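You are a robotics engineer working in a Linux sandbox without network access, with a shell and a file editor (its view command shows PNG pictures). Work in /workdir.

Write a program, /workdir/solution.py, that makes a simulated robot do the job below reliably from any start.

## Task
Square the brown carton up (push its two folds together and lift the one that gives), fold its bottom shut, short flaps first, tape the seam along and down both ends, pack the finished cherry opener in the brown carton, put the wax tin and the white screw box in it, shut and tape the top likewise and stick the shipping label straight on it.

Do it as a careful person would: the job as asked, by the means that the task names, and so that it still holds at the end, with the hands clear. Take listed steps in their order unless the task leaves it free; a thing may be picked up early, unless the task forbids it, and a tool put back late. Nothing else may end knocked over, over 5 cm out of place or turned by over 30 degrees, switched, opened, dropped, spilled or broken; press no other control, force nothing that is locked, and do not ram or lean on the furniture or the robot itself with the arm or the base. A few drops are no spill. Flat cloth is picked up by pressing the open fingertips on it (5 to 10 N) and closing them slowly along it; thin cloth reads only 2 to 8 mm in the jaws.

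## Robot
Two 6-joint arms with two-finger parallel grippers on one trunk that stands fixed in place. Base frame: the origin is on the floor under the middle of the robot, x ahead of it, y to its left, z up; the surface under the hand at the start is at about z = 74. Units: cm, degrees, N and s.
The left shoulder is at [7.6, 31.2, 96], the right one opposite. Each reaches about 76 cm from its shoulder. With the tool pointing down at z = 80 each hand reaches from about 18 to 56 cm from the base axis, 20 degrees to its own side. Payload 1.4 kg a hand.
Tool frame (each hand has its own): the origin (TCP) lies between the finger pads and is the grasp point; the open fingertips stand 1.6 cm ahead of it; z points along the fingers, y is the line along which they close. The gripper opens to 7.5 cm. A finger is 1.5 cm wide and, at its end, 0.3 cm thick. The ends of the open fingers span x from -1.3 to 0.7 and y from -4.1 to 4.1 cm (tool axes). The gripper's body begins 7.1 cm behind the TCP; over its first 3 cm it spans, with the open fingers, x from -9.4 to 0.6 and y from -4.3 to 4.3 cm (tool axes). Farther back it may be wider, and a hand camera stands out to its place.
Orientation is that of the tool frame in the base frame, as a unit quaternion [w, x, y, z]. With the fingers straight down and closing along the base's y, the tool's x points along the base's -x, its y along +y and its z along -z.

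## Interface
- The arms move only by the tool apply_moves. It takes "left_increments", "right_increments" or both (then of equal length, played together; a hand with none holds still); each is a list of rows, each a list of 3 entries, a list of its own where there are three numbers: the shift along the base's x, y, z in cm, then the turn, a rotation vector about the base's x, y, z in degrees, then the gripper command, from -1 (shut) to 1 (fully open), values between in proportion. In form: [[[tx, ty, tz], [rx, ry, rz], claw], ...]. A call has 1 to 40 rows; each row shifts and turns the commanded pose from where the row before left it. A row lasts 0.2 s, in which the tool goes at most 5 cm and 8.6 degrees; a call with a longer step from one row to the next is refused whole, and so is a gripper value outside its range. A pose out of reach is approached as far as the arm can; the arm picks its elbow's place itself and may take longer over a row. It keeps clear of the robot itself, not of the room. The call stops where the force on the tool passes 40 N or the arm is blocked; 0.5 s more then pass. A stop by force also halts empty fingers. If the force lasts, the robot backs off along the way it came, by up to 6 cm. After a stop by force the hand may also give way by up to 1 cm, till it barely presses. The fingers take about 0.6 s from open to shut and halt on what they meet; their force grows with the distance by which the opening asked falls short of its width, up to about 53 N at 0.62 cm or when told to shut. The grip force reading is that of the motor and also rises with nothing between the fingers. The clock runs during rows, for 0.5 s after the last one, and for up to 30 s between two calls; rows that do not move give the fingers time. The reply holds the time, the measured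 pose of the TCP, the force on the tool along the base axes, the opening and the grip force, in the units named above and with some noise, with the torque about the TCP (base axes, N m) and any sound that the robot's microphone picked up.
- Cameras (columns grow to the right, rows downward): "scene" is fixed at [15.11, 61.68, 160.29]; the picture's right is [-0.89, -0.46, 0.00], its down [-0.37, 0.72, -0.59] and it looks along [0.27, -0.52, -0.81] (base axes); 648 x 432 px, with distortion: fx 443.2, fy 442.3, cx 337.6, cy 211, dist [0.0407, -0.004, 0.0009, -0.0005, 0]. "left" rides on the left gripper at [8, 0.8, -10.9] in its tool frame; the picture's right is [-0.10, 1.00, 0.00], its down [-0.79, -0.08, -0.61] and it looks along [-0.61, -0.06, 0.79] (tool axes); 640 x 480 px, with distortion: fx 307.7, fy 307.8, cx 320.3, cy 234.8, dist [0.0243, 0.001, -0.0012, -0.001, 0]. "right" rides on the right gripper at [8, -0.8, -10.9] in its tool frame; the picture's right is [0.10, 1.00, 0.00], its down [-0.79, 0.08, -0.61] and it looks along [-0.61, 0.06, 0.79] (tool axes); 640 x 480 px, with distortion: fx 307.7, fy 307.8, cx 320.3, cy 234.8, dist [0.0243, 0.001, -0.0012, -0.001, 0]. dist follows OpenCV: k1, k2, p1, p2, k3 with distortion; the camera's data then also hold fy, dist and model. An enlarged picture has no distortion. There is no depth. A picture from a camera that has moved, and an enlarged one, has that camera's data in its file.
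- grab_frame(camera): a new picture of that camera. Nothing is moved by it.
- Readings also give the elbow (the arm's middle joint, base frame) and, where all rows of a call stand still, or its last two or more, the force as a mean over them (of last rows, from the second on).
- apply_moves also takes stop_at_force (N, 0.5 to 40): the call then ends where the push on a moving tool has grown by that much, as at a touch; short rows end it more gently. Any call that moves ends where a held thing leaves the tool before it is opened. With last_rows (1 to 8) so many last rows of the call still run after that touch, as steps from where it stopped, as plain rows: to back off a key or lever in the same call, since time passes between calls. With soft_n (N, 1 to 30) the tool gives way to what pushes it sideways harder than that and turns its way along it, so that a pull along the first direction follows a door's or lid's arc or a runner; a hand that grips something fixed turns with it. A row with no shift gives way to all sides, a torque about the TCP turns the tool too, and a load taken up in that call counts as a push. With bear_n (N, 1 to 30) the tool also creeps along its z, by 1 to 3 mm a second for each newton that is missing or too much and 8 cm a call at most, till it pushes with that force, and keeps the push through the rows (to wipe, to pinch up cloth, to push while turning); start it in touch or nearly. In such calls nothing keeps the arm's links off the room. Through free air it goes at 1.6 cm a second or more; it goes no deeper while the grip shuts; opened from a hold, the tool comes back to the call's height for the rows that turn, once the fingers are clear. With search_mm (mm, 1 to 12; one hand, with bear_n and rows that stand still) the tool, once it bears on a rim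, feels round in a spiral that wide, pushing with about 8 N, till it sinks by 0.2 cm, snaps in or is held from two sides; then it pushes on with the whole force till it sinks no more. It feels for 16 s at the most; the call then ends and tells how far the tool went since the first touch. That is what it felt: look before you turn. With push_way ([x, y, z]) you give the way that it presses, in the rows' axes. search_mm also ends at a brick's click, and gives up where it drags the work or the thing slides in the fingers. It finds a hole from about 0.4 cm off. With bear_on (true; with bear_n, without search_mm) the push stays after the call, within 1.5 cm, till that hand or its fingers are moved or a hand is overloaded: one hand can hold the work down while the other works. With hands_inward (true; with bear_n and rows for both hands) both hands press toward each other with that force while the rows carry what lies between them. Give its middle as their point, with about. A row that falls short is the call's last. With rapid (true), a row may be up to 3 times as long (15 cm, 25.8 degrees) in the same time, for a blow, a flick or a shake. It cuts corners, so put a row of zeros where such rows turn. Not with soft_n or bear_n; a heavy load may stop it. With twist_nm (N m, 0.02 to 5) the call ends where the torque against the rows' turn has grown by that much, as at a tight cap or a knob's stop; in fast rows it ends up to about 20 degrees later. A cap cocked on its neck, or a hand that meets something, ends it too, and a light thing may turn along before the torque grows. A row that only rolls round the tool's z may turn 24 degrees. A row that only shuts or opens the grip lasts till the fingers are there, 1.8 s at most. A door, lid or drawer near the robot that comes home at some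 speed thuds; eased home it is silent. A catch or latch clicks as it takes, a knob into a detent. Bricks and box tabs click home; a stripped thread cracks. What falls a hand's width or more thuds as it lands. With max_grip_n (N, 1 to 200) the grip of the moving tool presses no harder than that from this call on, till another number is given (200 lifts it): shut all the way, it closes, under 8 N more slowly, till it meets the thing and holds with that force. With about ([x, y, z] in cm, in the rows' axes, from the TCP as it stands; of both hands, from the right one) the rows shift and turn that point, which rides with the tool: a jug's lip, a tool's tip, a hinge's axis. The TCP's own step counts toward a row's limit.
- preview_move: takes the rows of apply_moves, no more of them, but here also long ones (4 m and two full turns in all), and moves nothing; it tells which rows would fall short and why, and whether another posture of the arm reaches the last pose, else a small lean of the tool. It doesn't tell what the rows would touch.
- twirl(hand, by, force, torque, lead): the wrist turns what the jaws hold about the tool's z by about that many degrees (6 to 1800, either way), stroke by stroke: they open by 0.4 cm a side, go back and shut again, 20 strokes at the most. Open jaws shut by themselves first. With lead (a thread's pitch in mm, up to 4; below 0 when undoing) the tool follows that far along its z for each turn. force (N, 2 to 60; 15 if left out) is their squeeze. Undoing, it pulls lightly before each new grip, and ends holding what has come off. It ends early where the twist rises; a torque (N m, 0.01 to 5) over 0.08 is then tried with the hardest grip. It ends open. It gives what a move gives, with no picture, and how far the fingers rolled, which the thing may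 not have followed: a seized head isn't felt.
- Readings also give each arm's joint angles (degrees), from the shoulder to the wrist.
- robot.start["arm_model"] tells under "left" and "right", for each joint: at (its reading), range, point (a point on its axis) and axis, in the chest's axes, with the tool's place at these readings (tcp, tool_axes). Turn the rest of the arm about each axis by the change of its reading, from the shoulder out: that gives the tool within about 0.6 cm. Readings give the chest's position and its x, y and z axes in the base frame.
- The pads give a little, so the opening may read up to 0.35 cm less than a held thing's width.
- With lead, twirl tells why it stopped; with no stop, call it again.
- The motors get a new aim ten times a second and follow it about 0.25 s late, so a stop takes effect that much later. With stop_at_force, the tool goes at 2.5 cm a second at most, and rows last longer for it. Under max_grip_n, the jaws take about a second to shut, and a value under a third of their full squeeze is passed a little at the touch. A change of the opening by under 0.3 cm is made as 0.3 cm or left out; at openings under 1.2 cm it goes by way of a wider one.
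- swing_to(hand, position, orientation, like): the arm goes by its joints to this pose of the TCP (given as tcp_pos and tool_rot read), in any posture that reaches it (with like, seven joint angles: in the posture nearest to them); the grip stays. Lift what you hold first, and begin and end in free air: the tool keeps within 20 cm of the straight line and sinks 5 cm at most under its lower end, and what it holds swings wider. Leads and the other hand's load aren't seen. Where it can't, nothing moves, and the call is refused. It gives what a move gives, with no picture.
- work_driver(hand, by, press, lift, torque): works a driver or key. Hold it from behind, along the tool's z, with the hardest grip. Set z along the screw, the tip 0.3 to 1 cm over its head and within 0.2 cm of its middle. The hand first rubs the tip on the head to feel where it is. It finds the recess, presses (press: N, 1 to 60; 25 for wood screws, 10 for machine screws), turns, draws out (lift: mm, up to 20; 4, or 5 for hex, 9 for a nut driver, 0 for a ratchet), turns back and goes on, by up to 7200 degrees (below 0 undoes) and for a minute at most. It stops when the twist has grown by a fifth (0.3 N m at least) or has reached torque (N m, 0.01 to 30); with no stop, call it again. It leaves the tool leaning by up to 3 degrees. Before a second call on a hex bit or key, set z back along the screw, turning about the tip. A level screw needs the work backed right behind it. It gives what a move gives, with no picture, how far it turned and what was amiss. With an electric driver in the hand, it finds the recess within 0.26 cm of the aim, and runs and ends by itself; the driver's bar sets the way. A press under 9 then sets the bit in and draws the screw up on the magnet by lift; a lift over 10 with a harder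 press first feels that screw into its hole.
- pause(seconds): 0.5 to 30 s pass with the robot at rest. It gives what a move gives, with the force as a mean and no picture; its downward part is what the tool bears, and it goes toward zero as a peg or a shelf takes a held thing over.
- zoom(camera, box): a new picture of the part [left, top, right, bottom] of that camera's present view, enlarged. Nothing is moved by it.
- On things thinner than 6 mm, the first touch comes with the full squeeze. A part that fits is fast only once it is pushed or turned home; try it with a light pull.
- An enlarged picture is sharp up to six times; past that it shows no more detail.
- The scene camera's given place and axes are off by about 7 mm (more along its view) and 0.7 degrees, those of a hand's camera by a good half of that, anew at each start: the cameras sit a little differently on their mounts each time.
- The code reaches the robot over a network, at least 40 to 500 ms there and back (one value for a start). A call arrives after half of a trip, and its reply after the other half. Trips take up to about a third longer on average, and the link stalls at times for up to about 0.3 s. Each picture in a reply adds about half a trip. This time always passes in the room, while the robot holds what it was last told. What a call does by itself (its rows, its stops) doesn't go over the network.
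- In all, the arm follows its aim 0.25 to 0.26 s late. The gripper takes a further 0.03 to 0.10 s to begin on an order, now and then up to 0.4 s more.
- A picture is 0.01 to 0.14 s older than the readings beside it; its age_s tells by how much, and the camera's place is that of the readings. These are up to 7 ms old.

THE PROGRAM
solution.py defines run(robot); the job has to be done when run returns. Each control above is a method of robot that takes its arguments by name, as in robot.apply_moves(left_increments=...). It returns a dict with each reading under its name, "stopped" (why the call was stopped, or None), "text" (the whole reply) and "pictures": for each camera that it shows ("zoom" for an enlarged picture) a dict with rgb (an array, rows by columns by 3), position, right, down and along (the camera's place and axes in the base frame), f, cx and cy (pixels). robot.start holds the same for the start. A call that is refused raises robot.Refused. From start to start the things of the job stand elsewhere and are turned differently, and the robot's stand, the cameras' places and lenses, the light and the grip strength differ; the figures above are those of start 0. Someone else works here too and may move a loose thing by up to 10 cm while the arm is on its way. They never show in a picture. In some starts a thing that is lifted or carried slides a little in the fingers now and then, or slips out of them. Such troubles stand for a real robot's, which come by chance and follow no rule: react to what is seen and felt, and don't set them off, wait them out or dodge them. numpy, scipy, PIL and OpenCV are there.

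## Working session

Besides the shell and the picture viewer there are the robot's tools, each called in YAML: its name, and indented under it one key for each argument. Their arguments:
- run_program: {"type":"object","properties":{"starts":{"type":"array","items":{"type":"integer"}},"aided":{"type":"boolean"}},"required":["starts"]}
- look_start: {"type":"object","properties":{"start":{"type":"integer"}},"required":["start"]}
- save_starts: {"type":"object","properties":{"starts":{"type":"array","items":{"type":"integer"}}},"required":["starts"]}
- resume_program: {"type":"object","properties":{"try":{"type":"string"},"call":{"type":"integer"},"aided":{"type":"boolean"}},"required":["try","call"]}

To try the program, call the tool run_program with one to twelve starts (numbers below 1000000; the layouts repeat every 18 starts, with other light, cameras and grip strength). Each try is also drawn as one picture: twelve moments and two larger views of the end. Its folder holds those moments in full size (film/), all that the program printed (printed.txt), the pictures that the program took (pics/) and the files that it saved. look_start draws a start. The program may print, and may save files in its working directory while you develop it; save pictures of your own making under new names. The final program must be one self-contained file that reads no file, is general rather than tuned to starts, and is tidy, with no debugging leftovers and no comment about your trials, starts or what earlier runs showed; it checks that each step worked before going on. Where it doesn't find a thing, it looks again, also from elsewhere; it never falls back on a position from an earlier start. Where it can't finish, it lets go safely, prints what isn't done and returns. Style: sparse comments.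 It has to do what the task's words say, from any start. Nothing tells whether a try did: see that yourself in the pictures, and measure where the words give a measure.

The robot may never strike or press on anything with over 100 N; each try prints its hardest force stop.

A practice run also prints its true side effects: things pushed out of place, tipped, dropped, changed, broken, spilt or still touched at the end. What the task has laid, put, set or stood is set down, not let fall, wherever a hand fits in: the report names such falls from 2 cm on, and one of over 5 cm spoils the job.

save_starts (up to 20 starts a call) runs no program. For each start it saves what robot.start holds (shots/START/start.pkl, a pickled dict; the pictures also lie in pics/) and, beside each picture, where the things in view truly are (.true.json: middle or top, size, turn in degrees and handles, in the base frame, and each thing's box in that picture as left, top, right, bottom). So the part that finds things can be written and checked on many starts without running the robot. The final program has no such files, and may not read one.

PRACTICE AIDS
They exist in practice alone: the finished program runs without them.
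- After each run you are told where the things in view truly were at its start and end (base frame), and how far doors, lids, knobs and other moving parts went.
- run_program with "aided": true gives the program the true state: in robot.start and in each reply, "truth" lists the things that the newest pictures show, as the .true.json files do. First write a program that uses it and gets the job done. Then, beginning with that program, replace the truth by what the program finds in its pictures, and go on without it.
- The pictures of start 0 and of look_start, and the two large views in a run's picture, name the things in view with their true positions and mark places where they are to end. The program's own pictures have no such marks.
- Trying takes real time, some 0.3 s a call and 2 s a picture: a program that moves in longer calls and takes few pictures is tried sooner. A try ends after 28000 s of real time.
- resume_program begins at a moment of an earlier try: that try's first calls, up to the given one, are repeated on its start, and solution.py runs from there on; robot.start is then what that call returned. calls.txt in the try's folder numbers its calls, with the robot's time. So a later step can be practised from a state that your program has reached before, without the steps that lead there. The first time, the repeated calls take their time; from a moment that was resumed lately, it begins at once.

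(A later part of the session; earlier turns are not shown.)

```bash
cd /workdir && cat src/10_geo.py src/20_arms.py
```

```text
"""Squares, packs, tapes and labels a carton. Units: cm, degrees, N. Poses are 4x4 matrices or stacks of them."""
import re
import time
from collections import namedtuple
from contextlib import suppress

import cv2
import numpy as np
from numpy.linalg import inv, norm
from scipy.spatial.transform import Rotation


class Trouble(Exception):
    """A step went wrong."""


class Slipped(Trouble):
    """A held thing left the fingers."""


# ---------------------------------------------------------------- geometry

EX, EY, EZ = np.eye(3)
HERE = np.eye(4)


def vec(*parts):
    return np.stack(np.broadcast_arrays(*parts), -1).astype(float)


def unit(v):
    return v / (norm(v, axis=-1, keepdims=True) + 1e-12)


def ramp(x, low, high):
    return np.clip((x - low) / (high - low), 0, 1)


def sincos(angle):
    return np.sin(np.radians(angle)), np.cos(np.radians(angle))


def grid(*ranges):
    return [a.ravel().astype(float) for a in np.meshgrid(*ranges, indexing="ij")]


def at(x=0, y=0, z=0):
    p = vec(x, y, z)
    T = np.zeros(p.shape[:-1] + (4, 4)) + HERE
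    T[..., :3, 3] = p
    return T


def turn_in_plane(i, j, angle):
    s, c = sincos(angle)
    T = np.zeros(np.shape(angle) + (4, 4)) + HERE
    T[..., i, i], T[..., j, j], T[..., j, i], T[..., i, j] = c, c, s, -s
    return T


def rx(angle):
    return turn_in_plane(1, 2, angle)


def ry(angle):
    return turn_in_plane(2, 0, angle)


def rz(angle):
    return turn_in_plane(0, 1, angle)


def turn(rotvec):
    T = np.zeros(np.shape(rotvec)[:-1] + (4, 4)) + HERE
    T[..., :3, :3] = Rotation.from_rotvec(np.radians(rotvec)).as_matrix()
    return T


def rotvec(T):
    return np.degrees(Rotation.from_matrix(T[..., :3, :3]).as_rotvec())


def pos(T):
    return T[..., :3, 3]


def yaw(T):
    return np.degrees(np.arctan2(-T[..., 0, 1], T[..., 1, 1]))


def along(T, vectors):
    return vectors @ np.swapaxes(T[..., :3, :3], -1, -2)


def apply(T, points):
    return along(T, points) + (pos(T) if np.ndim(points) == 1 else pos(T)[..., None, :])


def between(A, B, shares):
    T = turn(np.outer(shares, rotvec(B @ inv(A)))) @ A
    T[:, :3, 3] = pos(A) + np.outer(shares, pos(B) - pos(A))
    return T


Solid = namedtuple("Solid", "frame corners edges")


def prism(outline, low, high, frame=HERE):
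    n = len(outline)
    rims = [(k + i, k + (i + 1) % n) for k in (0, n) for i in range(n)]
    corners = np.array([[*p, z] for z in (low, high) for p in outline], float)
    return Solid(frame, corners, np.array(rims + [(i, i + n) for i in range(n)]))


def block(xs, ys, zs, frame=HERE):
    return prism([(xs[0], ys[0]), (xs[1], ys[0]), (xs[1], ys[1]), (xs[0], ys[1])], *zs, frame)


def drum(x, y, radius, low, high, sides=20):
    return prism(vec(*sincos(np.arange(sides) * 360 / sides)) * radius + (x, y), low, high)


def placed(T, solids):
    return [Solid(T @ s.frame, s.corners, s.edges) for s in solids]


def corners(solids):
    return np.vstack([apply(s.frame, s.corners) for s in solids])


def distance(points, solid):
    """Signed distance to the solid's bounding box."""
    low, high = solid.corners.min(0), solid.corners.max(0)
    d = np.abs((points - pos(solid.frame)) @ solid.frame[:3, :3] - (low + high) / 2) - (high - low) / 2
    deepest = np.maximum(np.maximum(d[..., 0], d[..., 1]), d[..., 2])
    return np.sqrt(np.maximum(d, 0) ** 2 @ np.ones(3)) + np.minimum(deepest, 0)


def behind(points, eye, solid):
    """Whether the solid's bounding box hides each point from the eye."""
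    points, eye = apply(inv(solid.frame), points), apply(inv(solid.frame), eye)
    cuts = np.array([(bound - points) / (eye - points + 1e-9) for bound in (solid.corners.min(0), solid.corners.max(0))])
    return np.maximum(cuts.min(0).max(-1), 0.02) < cuts.max(0).min(-1)


# ---------------------------------------------------------------- arms

JOINT_LOW = vec(-148, -88, 18, -88, -88, -118)
JOINT_HIGH = vec(148, 118, 175, 88, 88, 118)
JOINT_AXES = (2, 1, 1, 1, 2, 0)
JOINT_GIVE = np.degrees(1 / vec(80, 80, 80, 10, 10, 10))  # degrees per N m
UNREAD_GIVE = vec(0.1, 0.1, 0.1, 0.1, 0.1, 0.1)  # flex behind the motors, as a share of their own
MOST_SAG = 4.6
MOST_DROOP = 7.0  # a hand that truly ends a call much farther from its command counts as blocked, unless it pushes hard
OPEN = 7.5
DOWN = ry(180)
TIP = vec(-0.3, 0, 1.6)
BY_TIP = at(*-TIP)

# Balls (x, y, z, radius) that cover the links, by the link's number.
LINK_BALLS = {
    1: np.array([(0, 0, 0, 5), (0, 0, 7, 4.5), (0, 0, 13, 4.5), (0, 0, 20, 4.5), (0, 0, 26.4, 5)]),
    2: np.array([(4, 0, 5, 4.5), (10, 0, 6, 4), (15, 0, 6, 4), (20, 0, 6, 4)]),
    3: np.array([(0, 0, 0, 4.8), (4, 0, 3, 4.3), (7.4, 0, 6, 4.5)]),
    6: np.array([(-4.4, 0, -16.6, 4.5), (-4.4, 0, -12, 3.6), (-2, 2.3, -8.3, 2.8), (-2, -2.3, -8.3, 2.8),
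                 (-6.8, 2.3, -8.3, 2.8), (-6.8, -2.3, -8.3, 2.8), (8.3, 0, -12, 2.2), (5, 0, -12.7, 1.5), (2.2, 0, -12.7, 1.5)]),
}
FINGER_BALLS = np.array([(0.3, 0.1, 1.2, 0.4), (-0.9, 0.1, 1.2, 0.4), (0, 0.2, -0.6, 0.7), (-1.6, 0.2, -0.8, 0.7),
                         (-0.5, 0.7, -2.6, 1.2), (-2.8, 0.7, -3, 1.2), (-1, 1.2, -5, 1.7), (-4.8, 1.2, -5.4, 1.7),
                         (-8, 1.4, -6.8, 1.7)])
UPPER_ARM, FOREARM_END, CAMERA_BALL, BARE_ARM = 5, 12, 18, 39

Load = namedtuple("Load", "name pose weight centre balls")


def links(side, q):
    """The frames of the six links and of the tool."""
    q = np.moveaxis(q, -1, 0)
    frames = [at(6, 30 * side, 96) @ rz(q[0])]
    for step in (at(2) @ ry(q[1]), at(z=26.4) @ ry(q[2] - 90), at(24.5, 0, 6) @ ry(q[3]),
                 at(7.4) @ rz(q[4]), rx(q[5]), ry(90) @ at(4.4, 0, 16.63)):
        frames.append(frames[-1] @ step)
    return frames


def joints(side, T):
    """Joint angles for a tool pose, and how much farther the arm could stretch."""
    wrist = apply(T, vec(-4.4, 0, -16.63)) - vec(6, 30 * side, 96)
    swing = np.arctan2(wrist[..., 1], wrist[..., 0])
    M = rz(-np.degrees(swing)) @ T @ ry(-90)
    pitch = np.arctan2(-M[..., 2, 0], M[..., 0, 0])
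    out = norm(wrist[..., :2], axis=-1) - 2 - 7.4 * np.cos(pitch)
    up = wrist[..., 2] + 7.4 * np.sin(pitch)
    a, b, d = 26.4, np.hypot(24.5, 6), np.hypot(out, up)
    shoulder = np.arctan2(out, up) - np.arccos(np.clip((a * a + d * d - b * b) / (2 * a * d), -1, 1))
    elbow = np.pi - np.arccos(np.clip((a * a + b * b - d * d) / (2 * a * b), -1, 1)) + np.arctan2(6, 24.5)
    return np.degrees(vec(swing, shoulder, elbow, pitch - shoulder - elbow + np.pi / 2,
                          np.arcsin(np.clip(M[..., 1, 0], -1, 1)), np.arctan2(-M[..., 1, 2], M[..., 1, 1]))), a + b - d


class Arm:
    """One arm. Poses and angles are the true ones: the readings corrected by the calibration."""

    def __init__(self, name, reply):
        self.name, self.side = name, 1 if name == "left" else -1
        self.offset, self.base = np.zeros(6), HERE
        self.trim, self.width, self.load, self.idle = np.zeros(6), OPEN, None, False
        self.sent = None
        self.read(reply)
        self.relax()

    def read(self, reply):
        w, *xyz = reply[self.name + "_tool_rot"]
        self.read_pose = at(*reply[self.name + "_tcp_pos"])
        self.read_pose[:3, :3] = Rotation.from_quat([*xyz, w]).as_matrix()
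        self.opening = reply[self.name + "_opening"]
        motors = joints(self.side, self.read_pose)[0]
        if self.sent is None:
            self.sent = links(self.side, motors + (self.opening > 1.4) * self.carrying(motors) * JOINT_GIVE)[-1]
        self.lag = joints(self.side, self.sent)[0] - motors
        self.raw = motors - UNREAD_GIVE * self.lag

    def relax(self):
        self.goal, self.push, self.point = self.pose, np.zeros(3), TIP

    @property
    def q(self):
        return self.raw + self.offset

    @property
    def pose(self):
        return self.tool(self.q)

    def tool(self, q):
        return self.base @ links(self.side, q)[-1]

    def solve(self, T, push=0 * EZ, point=TIP):
        """Joint angles for a pose and their margin to the limits, below 0 if it is out of reach."""
        q, spare = joints(self.side, inv(self.base) @ T)
        motors = np.array([q - self.offset, self.motors(q, push, point)])
        return q, np.minimum(np.minimum(motors - JOINT_LOW, JOINT_HIGH - motors).min((0, -1)), 6 * spare)

    def levers(self, q, point):
        """Joint torques per newton at a point of the tool."""
        frames = links(self.side, q)
        p = apply(frames[-1], point)
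        return np.stack([np.cross(F[..., :3, k], p - pos(F)) / 100 for F, k in zip(frames, JOINT_AXES)], -2)

    def carrying(self, q):
        if not self.load:
            return 0
        return self.levers(q, apply(self.load.pose, self.load.centre))[..., 2] * self.load.weight

    def motors(self, q, push, point):
        """The angles to ask for, so that the soft joints stand at q while the hand pushes."""
        torque = (self.levers(q, point) * push[..., None, :]).sum(-1) if push.any() else 0
        return q - self.offset + (torque + self.carrying(q)) * JOINT_GIVE * (1 + UNREAD_GIVE)

    def sag(self, q):
        return norm(pos(self.tool(q + self.carrying(q) * JOINT_GIVE) - self.tool(q)), axis=-1) if self.load else 0

    def command(self, q, push):
        return links(self.side, np.clip(self.motors(q, push, self.point) + self.trim, JOINT_LOW + 0.5, JOINT_HIGH - 0.5))[-1]

    def eased(self, q):
        """The command to end a call on, with a light push let off as far as MOST_SAG needs."""
        commands = self.command(q + np.zeros((11, 1)), np.outer(np.linspace(1, 0, 11), self.push))
        far = norm(pos(commands - links(self.side, q - self.offset)[-1]), axis=1) > MOST_SAG - 0.7
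        return commands[far[:-1].sum() * (norm(self.push) < 12)]

    def overshoot(self, command):
        """Where to dwell before a call's last row, so that the laden hand ends it within MOST_DROOP."""
        q = joints(self.side, command)[0] + self.offset
        droop = pos(command - self.tool(q - self.carrying(q) * JOINT_GIVE * (1 + UNREAD_GIVE)))
        return at(*unit(droop) * np.clip(1.5 * (norm(droop) - MOST_DROOP), 0, 4)) @ command

    def felt(self):
        """The push that the joints' lag shows."""
        weight = 1 / vec(0.5, 0.8, 0.8, 0.08, 0.08, 0.08)
        torque = self.lag / JOINT_GIVE - self.carrying(self.q)
        return np.linalg.lstsq(self.levers(self.q, self.point) * weight[:, None], torque * weight, rcond=None)[0]

    def balls(self, q, width=None):
        width = self.width if width is None else width
        frames = links(self.side, q)
        parts = list(LINK_BALLS.items())
        parts += [(6, (FINGER_BALLS + (0, width / 2, 0, 0)) * (1, s, 1, 1)) for s in (1, -1)]
        if self.load:
            parts.append((6, np.c_[apply(self.load.pose, self.load.balls[:, :3]), self.load.balls[:, 3]]))
        centres = np.concatenate([apply(frames[k], b[:, :3]) for k, b in parts], -2) + pos(self.base)
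        return centres, np.concatenate([b[:, 3] for _, b in parts])

    def way(self, poses, push=(0, 0, 0), point=None):
        """A straight way through poses, pushing at a point of the tool."""
        poses = np.reshape(poses, (-1, 4, 4))
        push = np.reshape(push, (-1, 3))
        count = max(len(poses), len(push))
        return self, poses * np.ones((count, 1, 1)), push * np.ones((count, 1)), self.point if point is None else point


def ball_gap(a, radii_a, b, radii_b):
    squares = (a ** 2).sum(-1)[..., None] + (b ** 2).sum(-1)[..., None, :] - 2 * a @ np.swapaxes(b, -1, -2)
    return (np.sqrt(np.abs(squares)) - radii_a[:, None] - radii_b).min((-1, -2))


def merit_of(rating):
    return np.minimum(rating, 4 * rating - 1)


PLATFORM = block((-12, 16), (-40.5, 40.5), (81, 89))
MAST_RADIUS = 4


class Motion:
    """Moves the arms round whatever self.room holds."""

    def __init__(self, robot):
        self.robot = robot
        self.arms = self.left, self.right = Arm("left", robot.start), Arm("right", robot.start)
        self.room = {}
        self.heard = ""
        self.random = np.random.RandomState(0)

    def other(self, arm):
        return self.right if arm is self.left else self.left

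    def take(self, reply):
        """Read a reply; raise if the call ended early."""
        short = re.findall(r"(left|right) hand out of reach", reply["text"])
        self.heard += " " + str(reply.get("heard", ""))
        for arm in self.arms:
            if reply["stopped"] or arm.name in short:
                arm.sent = None
            arm.read(reply)
        if reply["stopped"] or short:
            for arm in self.arms:
                arm.relax()
            why = reply["stopped"] or "a pose was out of reach"
            raise (Slipped if "left the tool" in why else Trouble)(why)

    def pause(self, seconds):
        self.take(self.robot.pause(seconds=seconds))

    def anchor(self, arm):
        """Set the commanded pose anew, since a stop leaves it only roughly known."""
        aim = arm.command(arm.q, 0 * EZ)
        with suppress(self.robot.Refused):
            reply = self.robot.swing_to(hand=arm.name, position=pos(aim).tolist(),
                                        orientation=np.roll(Rotation.from_matrix(aim[:3, :3]).as_quat(), 1).tolist())
            arm.sent = aim
            self.take(reply)

    def send(self, commands, lead=4.9, batch=37, **options):
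        """Play each arm's commanded poses together, in rows no longer than the robot takes."""
        paths = {arm: np.concatenate([[arm.sent], poses]) for arm, poses in commands.items()}
        parts = np.max([np.maximum(norm(np.diff(pos(P), axis=0), axis=1) / 4.9, norm(rotvec(P[1:] @ inv(P[:-1])), axis=1) / 8.5)
                        for P in paths.values()], 0)
        parts = np.r_[parts[0] * max(4.9 / lead, 1), parts[1:]].astype(int) + 1
        paths = {arm: np.concatenate([P[:1]] + [between(A, B, np.arange(1, n + 1) / n) for A, B, n in zip(P, P[1:], parts)])
                 for arm, P in paths.items()}
        laden = any(arm.load and arm.load.weight > 2 for arm in paths)
        for first in range(0, parts.sum(), batch):
            rows = {}
            for arm, P in paths.items():
                P = P[first:first + batch + 1]
                if laden:
                    P = np.array([*P, *[arm.overshoot(P[-1])] * 2, P[-1]])
                steps = zip(np.diff(pos(P), axis=0).tolist(), rotvec(P[1:] @ inv(P[:-1])).tolist())
                rows[arm.name + "_increments"] = [[*step, float(2 * arm.width / OPEN - 1)] for step in steps]
            reply = self.robot.apply_moves(**rows, **options)
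            played = max(map(int, re.findall(r"hand out of reach.*?row (\d+)", reply["text"])), default=batch)
            for arm, P in paths.items():
                arm.sent = P[first:first + played + 1][-1]
            self.take(reply)

    def move(self, *ways, step=2.0, spin=6.0, **options):
        """Follow straight ways with one hand, or with both in step."""
        count = max(len(w[1]) for w in ways)
        stations = np.arange(count + 1)
        paths = [(arm, np.concatenate([[arm.goal], P])[np.minimum(stations, len(P))],
                  np.vstack([arm.push, F])[np.minimum(stations, len(P))], point) for arm, P, F, point in ways]
        parts = np.max([np.max([norm(np.diff(apply(P, point), axis=0), axis=1) / step, norm(np.diff(F, axis=0), axis=1) / (3 * step),
                                norm(rotvec(P[1:] @ inv(P[:-1])), axis=1) / spin], 0) for _, P, F, point in paths], 0).astype(int) + 1
        shares = [np.arange(1, n + 1) / n for n in parts]
        commands = {}
        for arm, P, F, point in paths:
            q, margin = arm.solve(np.concatenate([between(A, B, s) for A, B, s in zip(P, P[1:], shares)]))
            if margin.min() < -6:
                raise Trouble(f"the {arm.name} hand cannot reach its way")
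            arm.point = point
            commands[arm] = arm.command(q, np.vstack([a + np.outer(s, b - a) for a, b, s in zip(F, F[1:], shares)]))
        for arm, P, F, _ in paths:
            arm.goal, arm.push = P[-1], F[-1]
        if any(arm.push.any() for arm in commands):
            commands = {arm: np.array([*P, P[-1], arm.eased(arm.solve(arm.goal)[0])]) for arm, P in commands.items()}
        self.send(commands, 1.5 * step, **options)

    def shift(self, arm, by, **options):
        self.move(arm.way(at(*by) @ arm.goal), **options)

    def settle(self, *arms, within=0.25):
        """Trim away what friction leaves between the hands and their goals."""
        for _ in range(3):
            misses = {arm: norm(apply(arm.pose - arm.goal, arm.point)) for arm in arms}
            late = [arm for arm in arms if misses[arm] > within]
            if not late:
                return
            for arm in late:
                if misses[arm] > 1 and norm(arm.felt() - arm.push) > 11:
                    raise Trouble(f"the {arm.name} hand meets something")
                arm.trim = arm.trim + 0.7 * np.clip(arm.solve(arm.goal)[0] - arm.q, -1.5, 1.5)
            self.move(*[arm.way(arm.goal, arm.push) for arm in late])

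    def grip(self, arm, width, force=None):
        arm.width = width
        self.move(arm.way(arm.goal, arm.push), **({"max_grip_n": force} if force else {}))

    def clearance(self, arm, q, skip=(), width=None, touch=()):
        """The least gap between the arm at q and all else; its fingertips and load may touch the things named."""
        centres, radii = arm.balls(q, arm.opening if width is None and arm.load else width)
        gaps = [(norm(centres[..., :2], axis=-1) - radii - MAST_RADIUS).min(-1),
                (distance(centres, PLATFORM) - radii)[..., UPPER_ARM:].min(-1), distance(centres[..., CAMERA_BALL, :], PLATFORM) - 3.8,
                ball_gap(centres[..., FOREARM_END:, :], radii[FOREARM_END:], centres[..., :UPPER_ARM, :], radii[:UPPER_ARM])]
        other = self.other(arm)
        if "arms" not in skip:
            gaps.append(ball_gap(centres, radii, *other.balls(other.q, other.opening)))
        spared = np.where((radii < 1) | (np.arange(len(radii)) >= BARE_ARM), -99, radii)
        gaps += [(distance(centres, solid) - (spared if name in touch else radii)).min(-1)
                 for name, solids in self.room.items() if name not in skip for solid in solids]
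        return np.min(gaps, 0)

    def rate(self, arm, poses, room=2.5, push=0 * EZ, point=TIP, **how):
        """How comfortably the arm stands at each pose: 1 at best, below 0 where it cannot."""
        q, margin = arm.solve(poses, push, point)
        rating = np.asarray(np.minimum(margin / 12, np.minimum(MOST_SAG - arm.sag(q), 1)))
        near = rating > -0.5
        rating[near] = np.minimum(rating[near], self.clearance(arm, q[near], **how) / room)
        return rating

    def best(self, arm, ways, cost=0, **how):
        """The best of several ways, each a stack of poses: its rating and its number."""
        rating = self.rate(arm, ways, **how).reshape(len(ways), -1).min(1)
        k = np.argmax(merit_of(rating) - cost)
        return rating[k], k

    def choose(self, arm, ways, cost=0, **how):
        rating, k = self.best(arm, ways, cost, **how)
        if rating < -0.2:
            raise Trouble(f"the {arm.name} hand has no room to work")
        return k

    def route(self, arm, goal, skip=(), room=2.7):
        """Joint angles to pass on the way to a goal, found by growing a tree from each end."""
        width = arm.opening if arm.load else max(arm.width, arm.opening)
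        ends = np.array([arm.solve(arm.goal)[0], goal])
        tight = self.clearance(arm, ends, skip, width) - 0.3
        pace = vec(1, 1, 1, 0.7, 0.6, 0.5)

        def free(a, b):
            """For stacks of joint-space lines, the share of each that is free."""
            count = int(norm((b - a) * pace, axis=-1).max() / 3.5) + 2
            q = a[:, None] + (b - a)[:, None] * np.linspace(0, 1, count + 1)[1:, None]
            need = np.minimum((tight + 0.06 * norm((q[..., None, :] - ends) * pace, axis=-1)).min(-1), room)
            return np.cumprod(self.clearance(arm, q, skip, width) >= need, 1).mean(1)

        if free(ends[:1], ends[1:])[0] == 1:
            return ends
        trees = [[[ends[0]]], [[ends[1]]]]
        for attempt in range(30):
            grown, facing = trees[attempt % 2], trees[1 - attempt % 2]
            aims = ends[0] + np.outer(self.random.rand(30), ends[1] - ends[0])
            aims[:8] = grown[0][0]
            aims[:16] = arm.solve(at(*(7 * self.random.randn(16, 3) + 8 * EZ).T) @ arm.tool(aims[:16]))[0]
            aims[16:] += self.random.randn(14, 6) * (14 + attempt) / pace
            aims, room = np.clip(aims, JOINT_LOW + vec(8, 8, 25, 8, 8, 8), JOINT_HIGH - 8), 0.95 * room

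            def nearest(tree, targets):
                tips = np.array([path[-1] for path in tree])
                k = norm((tips - targets[:, None]) * pace, axis=2).argmin(1)
                return [tree[i] for i in k], tips[k]

            stems, tips = nearest(grown, aims)
            shares = free(tips, aims)
            tips = tips + (aims - tips) * shares[:, None]
            new = [stem + [tip] for stem, tip in zip(stems, tips)]
            grown += [path for path, share in zip(new, shares) if share > 0]
            rests, meets = nearest(facing, tips)
            paths = [np.array(a + b[::-1]) for a, b, share in zip(new, rests, free(tips, meets)) if share == 1]
            if paths:
                path = min(paths, key=lambda p: norm(np.diff(p, axis=0) * pace, axis=1).sum())
                return path[::-1] if attempt % 2 else path
        raise Trouble(f"the {arm.name} arm finds no free way")

    def travel(self, arm, pose, width=None, skip=()):
        """Go to a pose through free air."""
        goal, margin = arm.solve(pose)
        if margin < -3:
            raise Trouble(f"the {arm.name} hand cannot reach its goal")
        other = self.other(arm)
        if ball_gap(*arm.balls(goal, width), *other.balls(other.q)) < 3 and other.idle:
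            self.rest(other)
        arm.width, arm.idle = arm.width if width is None else width, False
        path = self.route(arm, goal, skip)
        q = np.vstack([np.linspace(a, b, 60) for a, b in zip(path, path[1:])])
        P = arm.tool(q)
        rows = np.maximum(norm(np.diff(pos(P), axis=0), axis=1) / 4.5, norm(rotvec(P[1:] @ inv(P[:-1])), axis=1) / 7.8)
        rows = np.r_[0, np.cumsum(np.maximum(rows, np.abs(np.diff(q, axis=0)).max(1) / 9))]
        marks = np.r_[np.linspace(0, max(rows[-1] - 0.4, 0), int(rows[-1]) + 2)[1:], rows[-1]]
        q = vec(*[np.interp(marks, rows, angles) for angles in q.T])
        arm.goal, arm.push, arm.point, arm.trim = pose, np.zeros(3), TIP, np.zeros(6)
        self.send({arm: arm.command(q, np.zeros(3))})

    def rest(self, arm):
        """Draw the arm up and aside."""
        self.travel(arm, arm.tool(vec(5 + 5 * arm.side, -25, 95, 55, 0, 0)))
```

```bash
cd /workdir && cat src/70_hands.py src/75_tape.py
```

```text
# ---------------------------------------------------------------- carrying

GUN_BALLS = np.vstack([[(0, 0, 1.4, 1.4), (0, 0, 4.4, 1.4), (-3, 2.5, GUN_RISE, 2.9)], vec([-18, -21, -24, -28], HANDLE_Y, GUN_RISE, 1.7),
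                       vec(*sincos(np.arange(0, 360, 60)), 0, 0) * 3.2 + (-10.6, 5.95, GUN_RISE, 2.9)])
OPENER_BALLS = np.vstack([vec(*(OPENER_SIDE * (1, s) - 0.95 * unit(OPENER_SIDE ** 3 * (1, 8 * s))).T, 0.95, 0.95) for s in (1, 0, -1)])

# For each thing: the widths where it is held, the grip, its weight, the centre of that, and balls that cover it.
Heft = namedtuple("Heft", "widths grip weight centre balls")
HEFTS = {
    "gun": Heft([2.2], 200, 4.0, vec(-12, 4.5, 2.6), GUN_BALLS),
    "opener": Heft([3.7], 200, 3.5, vec(-3, 0, 1.2), OPENER_BALLS),
    "tin": Heft([5.0], 20, 0.4, EZ, vec(*sincos(np.arange(0, 360, 60)), 0, 0) * 1.5 + (0, 0, 1.1, 1.1)),
    "label": Heft([0], 200, 0, LABEL_RISE * EZ, vec(*grid((-2, 1.5, 4.7), (-2.8, 2.8)), LABEL_RISE, 1)),
    "box": Heft([4.0, 6.4], 15, 0.3, EZ, vec(*grid((-1.8, 0, 1.8), (-1, 1)), 1, 1)),
}
APPROACH = at(z=[-6, 0])


class Hands(Carton):
    """Picks things up, hands them over and sets them down."""

    def grasp(self, arm, name):
        heft = HEFTS[name]
        self.settle(arm)
        self.grip(arm, 0, heft.grip)
        if not heft.widths[0] - 0.6 < arm.opening < heft.widths[-1] + 0.6:
            raise Trouble(f"the {name} is not between the fingers")

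    def hold(self, arm, name, grip):
        arm.load = Load(name, inv(grip), *HEFTS[name][2:])
        self.room.pop(name, None)

    def take(self, reply):
        super().take(reply)
        for arm in self.arms:
            if self.has_lost(arm):
                raise Slipped(f"the {arm.load.name} slipped")

    @staticmethod
    def has_lost(arm):
        return arm.load and arm.opening < HEFTS[arm.load.name].widths[0] - 0.8

    def pick(self, arm, name, grips, cost=0):
        """Take a thing by the best of some grips, which are poses in its frame; returns that grip."""
        width, steady = min(HEFTS[name].widths[-1] + 2.6, OPEN), False
        for tries in range(5):
            ways = (self.place[name] @ grips)[:, None] @ APPROACH
            near = (norm(pos(ways[:, 0] - arm.goal), axis=1) < 2) & (norm(rotvec(ways[:, 0] @ inv(arm.goal)), axis=1) < 12)
            way = ways[self.choose(arm, ways, cost - 0.3 * near, width=width, skip=("arms",), touch=("top", name), room=1.5)]
            if tries and norm(pos(way[0] - arm.goal)) < 2 and norm(rotvec(way[0] @ inv(arm.goal))) < 12:
                break
            self.travel(arm, way[0], width)
            last = pos(self.place[name])
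            if not self.locate(name, [self.snap(arm)], last, 14, 0.6) and not steady:
                steady = norm(pos(self.find(name, arm)) - last) < 1.5
        else:
            raise Trouble(f"the {name} does not keep its place")
        self.move(arm.way(way))
        self.grasp(arm, name)
        self.hold(arm, name, inv(self.place[name]) @ way[1])
        self.shift(arm, 4 * EZ, step=0.7)
        return inv(arm.load.pose)

    def let_go(self, arm, width):
        name, pose = arm.load.name, arm.pose @ arm.load.pose
        arm.load = None
        self.move(arm.way(arm.goal), step=0.5)
        arm.relax()
        self.grip(arm, width)
        self.note(name, on_table((*pos(pose)[:2], yaw(pose))))

    def put(self, arm, places, cost=0):
        """Set the load down on the table, at the best of some places."""
        ways = at(z=[4, 1, -0.2]) @ places[:, None] @ inv(arm.load.pose)
        way = ways[self.choose(arm, ways, cost, skip=("arms",), touch=("top",), room=1.5)]
        self.travel(arm, way[0])
        self.settle(arm)
        self.move(arm.way(way), step=0.7)
        self.let_go(arm, min(arm.opening + 2.5, OPEN))
        self.move(arm.way(arm.goal @ APPROACH[0]))
        arm.idle = True

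    def see_load(self, arm, views):
        """Measure how the load lies in the hand."""
        load, hand = arm.load, arm.pose
        for view in views:
            self.orient(view, show_load=True)
        looks = KINDS[load.name].looks
        if load.name == "gun":
            from_above = all((inv(hand @ load.pose) @ view.pose)[2, 3] > 12 for view in views)
            looks = {blue: [HANDLE] + [HUB] * from_above, orange: [ROLL, LEADER, ROLLER]}

        def pose(x):
            return at(*x[:3]) @ turn(x[3:]) @ load.pose

        def model(x):
            return {colour: placed(hand @ pose(x), parts) for colour, parts in looks.items()}

        for swing in (0, -15, 15, -35, 35):
            x, match = fit(views, model, vec(0, 0, 0, 0, swing, 0), (1, 0.5, 0.7, 1.5, 6, 2), (40, 24, 14, 8, 5, 4))
            if match > 0.45:
                arm.load = load._replace(pose=pose(x))
                return
        raise Slipped(f"the {load.name} was not seen in the hand")

    def hand_over(self, giver, grip, places):
        """Pass the load to the other hand at the best of some places."""
        taker, name, back = self.other(giver), giver.load.name, at(z=[-7, 0])
        ways = {giver: places[:, None] @ inv(giver.load.pose) @ back, taker: places[:, None] @ grip @ back}
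        self.hold(taker, name, grip)
        rating = np.min([self.rate(arm, way, 4, skip=("arms",)) for arm, way in ways.items()], (0, 2))
        taker.load = None
        k = np.argmax(rating - sum(norm(arm.solve(way[:, 1])[0] - arm.q, axis=1) for arm, way in ways.items()) / 2000)
        self.travel(giver, ways[giver][k, 1])
        self.travel(taker, ways[taker][k, 0], 6)
        self.see_load(giver, [self.snap(taker)])
        self.move(taker.way(giver.pose @ giver.load.pose @ grip @ back), step=1.5)
        self.grasp(taker, name)
        self.hold(taker, name, grip)
        giver.load = None
        self.move(giver.way(giver.goal), taker.way(taker.goal), step=0.7, batch=3)
        self.grip(giver, 6)
        self.move(giver.way(giver.goal @ back[0]), step=1.5)
        giver.idle = True


# ---------------------------------------------------------------- taping

# The gun goes from the table to the right hand, to the left hand, and the other way round to the right hand again.
ON_TABLE, LIFTED, FOR_LEFT, FOR_RIGHT = range(4)
GUN_GRIPS = {LIFTED: at(-22, HANDLE_Y, GUN_RISE - 0.6) @ ry(180), FOR_LEFT: at(-26.6, HANDLE_Y, GUN_RISE),
             FOR_RIGHT: at(-18.8, HANDLE_Y, GUN_RISE) @ rx(180)}

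# Stations of one strip, up an end wall and along the seam: outward from the middle, and upward from the hinges.
STRIP = np.vstack([vec(LONG / 2 + BOARD, [-5.3, -3.1, -0.9]), vec([11.6, 8.9, 6.2, 3.5, 0.8, -2], BOARD / 2)])
ON_WALL, HELD_BY_TAPE = 3, 6
ROLLER_RADIUS, ROLLER_FORCE = 1.2, 5.5
HANGING = ry(90) @ at(z=-GUN_RISE)


class Tape(Hands):
    """Tapes a seam in two overlapping strips: each hand does its own end, while the other holds the flaps down."""

    def __init__(self, robot):
        super().__init__(robot)
        self.gun_grips, self.gun_home, self.bare = dict(GUN_GRIPS), None, {}

    @property
    def gun_stage(self):
        if self.right.load:
            return FOR_RIGHT if self.right.load.pose[0, 0] > 0 else LIFTED
        return FOR_LEFT if self.left.load else ON_TABLE

    def bring_gun(self, stage):
        x, y, z, swing, pitch = self.random.uniform((14, 0, 110, -8, -15), (30, 6, 124, 24, 95), (4000, 5)).T
        meetings = at(x, y, z) @ rz(swing) @ ry(pitch) @ rx(90) @ at(23, -HANDLE_Y, -GUN_RISE)
        while self.gun_stage != stage:
            then = self.gun_stage + np.sign(stage - self.gun_stage)
            if self.gun_stage == ON_TABLE:
                ahead, up, tilt = grid((0, 0.5, 1, 1.5, 2), (0, 0.5, 1, 1.4), np.arange(0, 25, 3))
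                self.gun_grips[LIFTED] = self.pick(self.right, "gun", at(ahead, 0, up) @ GUN_GRIPS[LIFTED] @ ry(tilt),
                                                   np.abs(ahead - 0.5) / 20 + up / 3 + tilt / 60)
                self.gun_home = self.place["gun"] if self.gun_home is None else self.gun_home
            elif then == ON_TABLE:
                x, y = grid((0, 1, 2), (-1, 0, 1))
                self.put(self.right, at(x, y) @ self.gun_home, np.hypot(x, y) / 5)
            else:
                self.hand_over(self.arms[self.gun_stage != FOR_LEFT], self.gun_grips[then], meetings)

    def see_tape(self):
        """Note which stations of the two strips are no more orange than the card beside them."""
        ends = [self.look(arm, apply(self.mouth, vec([-7, 7, 0, 0], arm.side * vec(15, 15, 15, -3), [0, 0, -7, 0])), (24, 36),
                          vec(-0.1, arm.side, 0.9), 25, ("carton",)) for arm in self.arms]
        views = self.see_carton(LONG_FLAPS, glances=ends)
        for arm, end in zip(self.arms, ends):
            points = apply(self.mouth, vec(np.c_[[-1, 1, -5, 5]], arm.side * STRIP[:, 0], np.maximum(STRIP[:, 1], -4.8)))
            votes = 0
            for view in views:
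                tone, seen = shown([view], lambda red, yellow, bright: red + yellow, points)
                seen[:, :ON_WALL] *= view is end
                votes += (seen[:2] * seen[2:] * np.clip(tone[:2] - tone[2:] - 0.12, -0.12, 0.3)).sum(0)
            self.bare[arm.name] = (votes < 0) | (self.state[LONG_FLAPS].min() < 75)

    def make_room_to_tape(self):
        spots = np.c_[self.state[:3], grid(np.arange(31, 43), np.arange(-4, 7, 2), (0, 5))]
        moved = on_table(spots) @ inv(on_table(self.state))
        merit = np.minimum(self.gap(apply(moved, edge_points(self.room["carton"]))) / 2, self.footing(spots.T) / 1.5).clip(max=1)
        for arm, stage in zip(self.arms, (FOR_LEFT, FOR_RIGHT)):
            way = self.gun_poses(arm, 0, *STRIP.T, np.arange(len(STRIP)) < ON_WALL, 1) @ GUN_GRIPS[stage]
            way = np.concatenate([way, at(z=11) @ way[-1:], at(z=-3) @ way[::3]])
            merit = np.minimum(merit, self.rate(arm, moved[:, None] @ way, skip=("arms", "carton")).min(1))
        for k in np.argsort(norm(spots.T - (*WORK_SPOT, 0), axis=1) / 50 - merit):
            if merit[0] > min(merit[k] - 0.2, 0.6):
                return
            if self.plan_carry(self.state[:3], spots[:, k], self.turns)[0] > 0.2:
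                return self.carry(spots[:, k], self.turns)

    def tape_seam(self):
        if self.gun_stage == ON_TABLE:
            if "gun" not in self.room:
                self.find("gun", self.right)
            self.see_tape()
            self.make_room_to_tape()
        for arm, stage in zip(self.arms, (FOR_LEFT, FOR_RIGHT)):
            if self.bare[arm.name][:-1].any():
                self.bring_gun(stage)
                self.lay_strip(arm)
        self.bring_gun(ON_TABLE)
        self.see_tape()
        if any(bare[:-1].any() for bare in self.bare.values()):
            raise Trouble("the seam is not taped all along")

    def gun_poses(self, arm, aside, out, up, on_wall, gap):
        """The gun with its roller over points of the carton; on_wall is 1 on the end wall and 0 on top."""
        spots = vec(aside, out, up) + vec(0, on_wall, np.logical_not(on_wall)) * (vec(gap) + ROLLER_RADIUS)
        tilt = np.where(on_wall, -4, 10 - 3 * np.asarray(gap))
        return self.mouth @ at(spots[..., 0]) @ rz(90 - 90 * arm.side) @ at(0, *spots.T[1:]) @ rx(tilt) @ HANGING

    def roller_way(self, arm, aside, out, up, on_wall, gap=0, force=0, drag=0):
        push = along(self.mouth, -vec(0, arm.side * np.maximum(on_wall, drag), np.logical_not(on_wall)) * vec(force))
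        return arm.way(self.gun_poses(arm, aside, out, up, on_wall, gap) @ inv(arm.load.pose), push, apply(arm.load.pose, GUN_RISE * EZ))

    def holder_poses(self, arm, out, up):
        return self.mouth @ at(0, arm.side * np.asarray(out), up) @ lean(arm, 90, 38)

    def rips(self, *ways):
        """Follow ways with the roller; whether tape was heard to come off the roll."""
        self.heard = ""
        for way in ways:
            self.move(way, step=0.7)
        return "rip" in self.heard

    def lay_strip(self, arm):
        holder, bare = self.other(arm), self.bare[arm.name]
        self.travel(arm, self.gun_poses(arm, 0, 18, 4, 1, 0) @ inv(arm.load.pose))
        self.see_carton(LONG_FLAPS)
        roll = corners(placed(arm.pose @ arm.load.pose, [ROLL]))
        self.see_load(arm, [self.look(holder, roll, (22, 36), vec(x * arm.side, holder.side, 0.3), 20, ("carton",)) for x in (0.15, 0.7)])
        self.travel(holder, self.holder_poses(holder, 4, 8), 6.2)
        self.settle(holder)
        self.move(holder.way(self.holder_poses(holder, 4, [4, 2, 0.3]), np.outer([1, 8, 16], -EZ)), step=0.8)

        aside = 0
        self.move(self.roller_way(arm, aside, STRIP[0, 0], [3, STRIP[0, 1]], 1, 1.5))
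        self.settle(arm)
        for k, station in enumerate(STRIP):
            on_wall = int(k < ON_WALL)
            first = station if k == 0 else vec(14, station[1]) if k == ON_WALL else STRIP[k - 1]
            if k == ON_WALL:
                self.move(self.roller_way(arm, aside, [STRIP[0, 0]] * 2 + [14], [-0.5, 2.4, 0], [1, 1, 0], [0, 0.2, 1.2]), step=0.7)
                self.settle(arm)
            if k == HELD_BY_TAPE:
                self.move(holder.way(self.holder_poses(holder, [4, 19], [4, 5])))
                self.note_carton(FLAPS, 90)
            land = [self.roller_way(arm, aside, *first, on_wall, 0, [0, ROLLER_FORCE])] * (k in (0, ON_WALL))
            if not self.rips(*land, self.roller_way(arm, aside, *station, on_wall, 0, ROLLER_FORCE, 0.1)) and bare[k]:
                aside = self.seek_seam(arm, aside, first, station, on_wall)
            bare[k] = False
        self.bare[holder.name][-2:] = False
        self.move(self.roller_way(arm, aside, *STRIP[-1], 0, [0, 11]), step=1.2)
        holder.idle = True

    def seek_seam(self, arm, aside, first, last, on_wall):
        """Roll a stretch again, farther and farther to each side, till the tape takes."""
        stretch = np.array([last, last, first, first, first, last]).T
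        for offset in aside + vec(1, -1, 2, -2) * (-1 if aside > 0 else 1):
            if self.rips(self.roller_way(arm, offset, *stretch, on_wall, vec(0, 1, 1, 0, 0, 0), vec(0, 0, 0, 0, 1, 1) * (ROLLER_FORCE + 1))):
                return offset
        return aside
```

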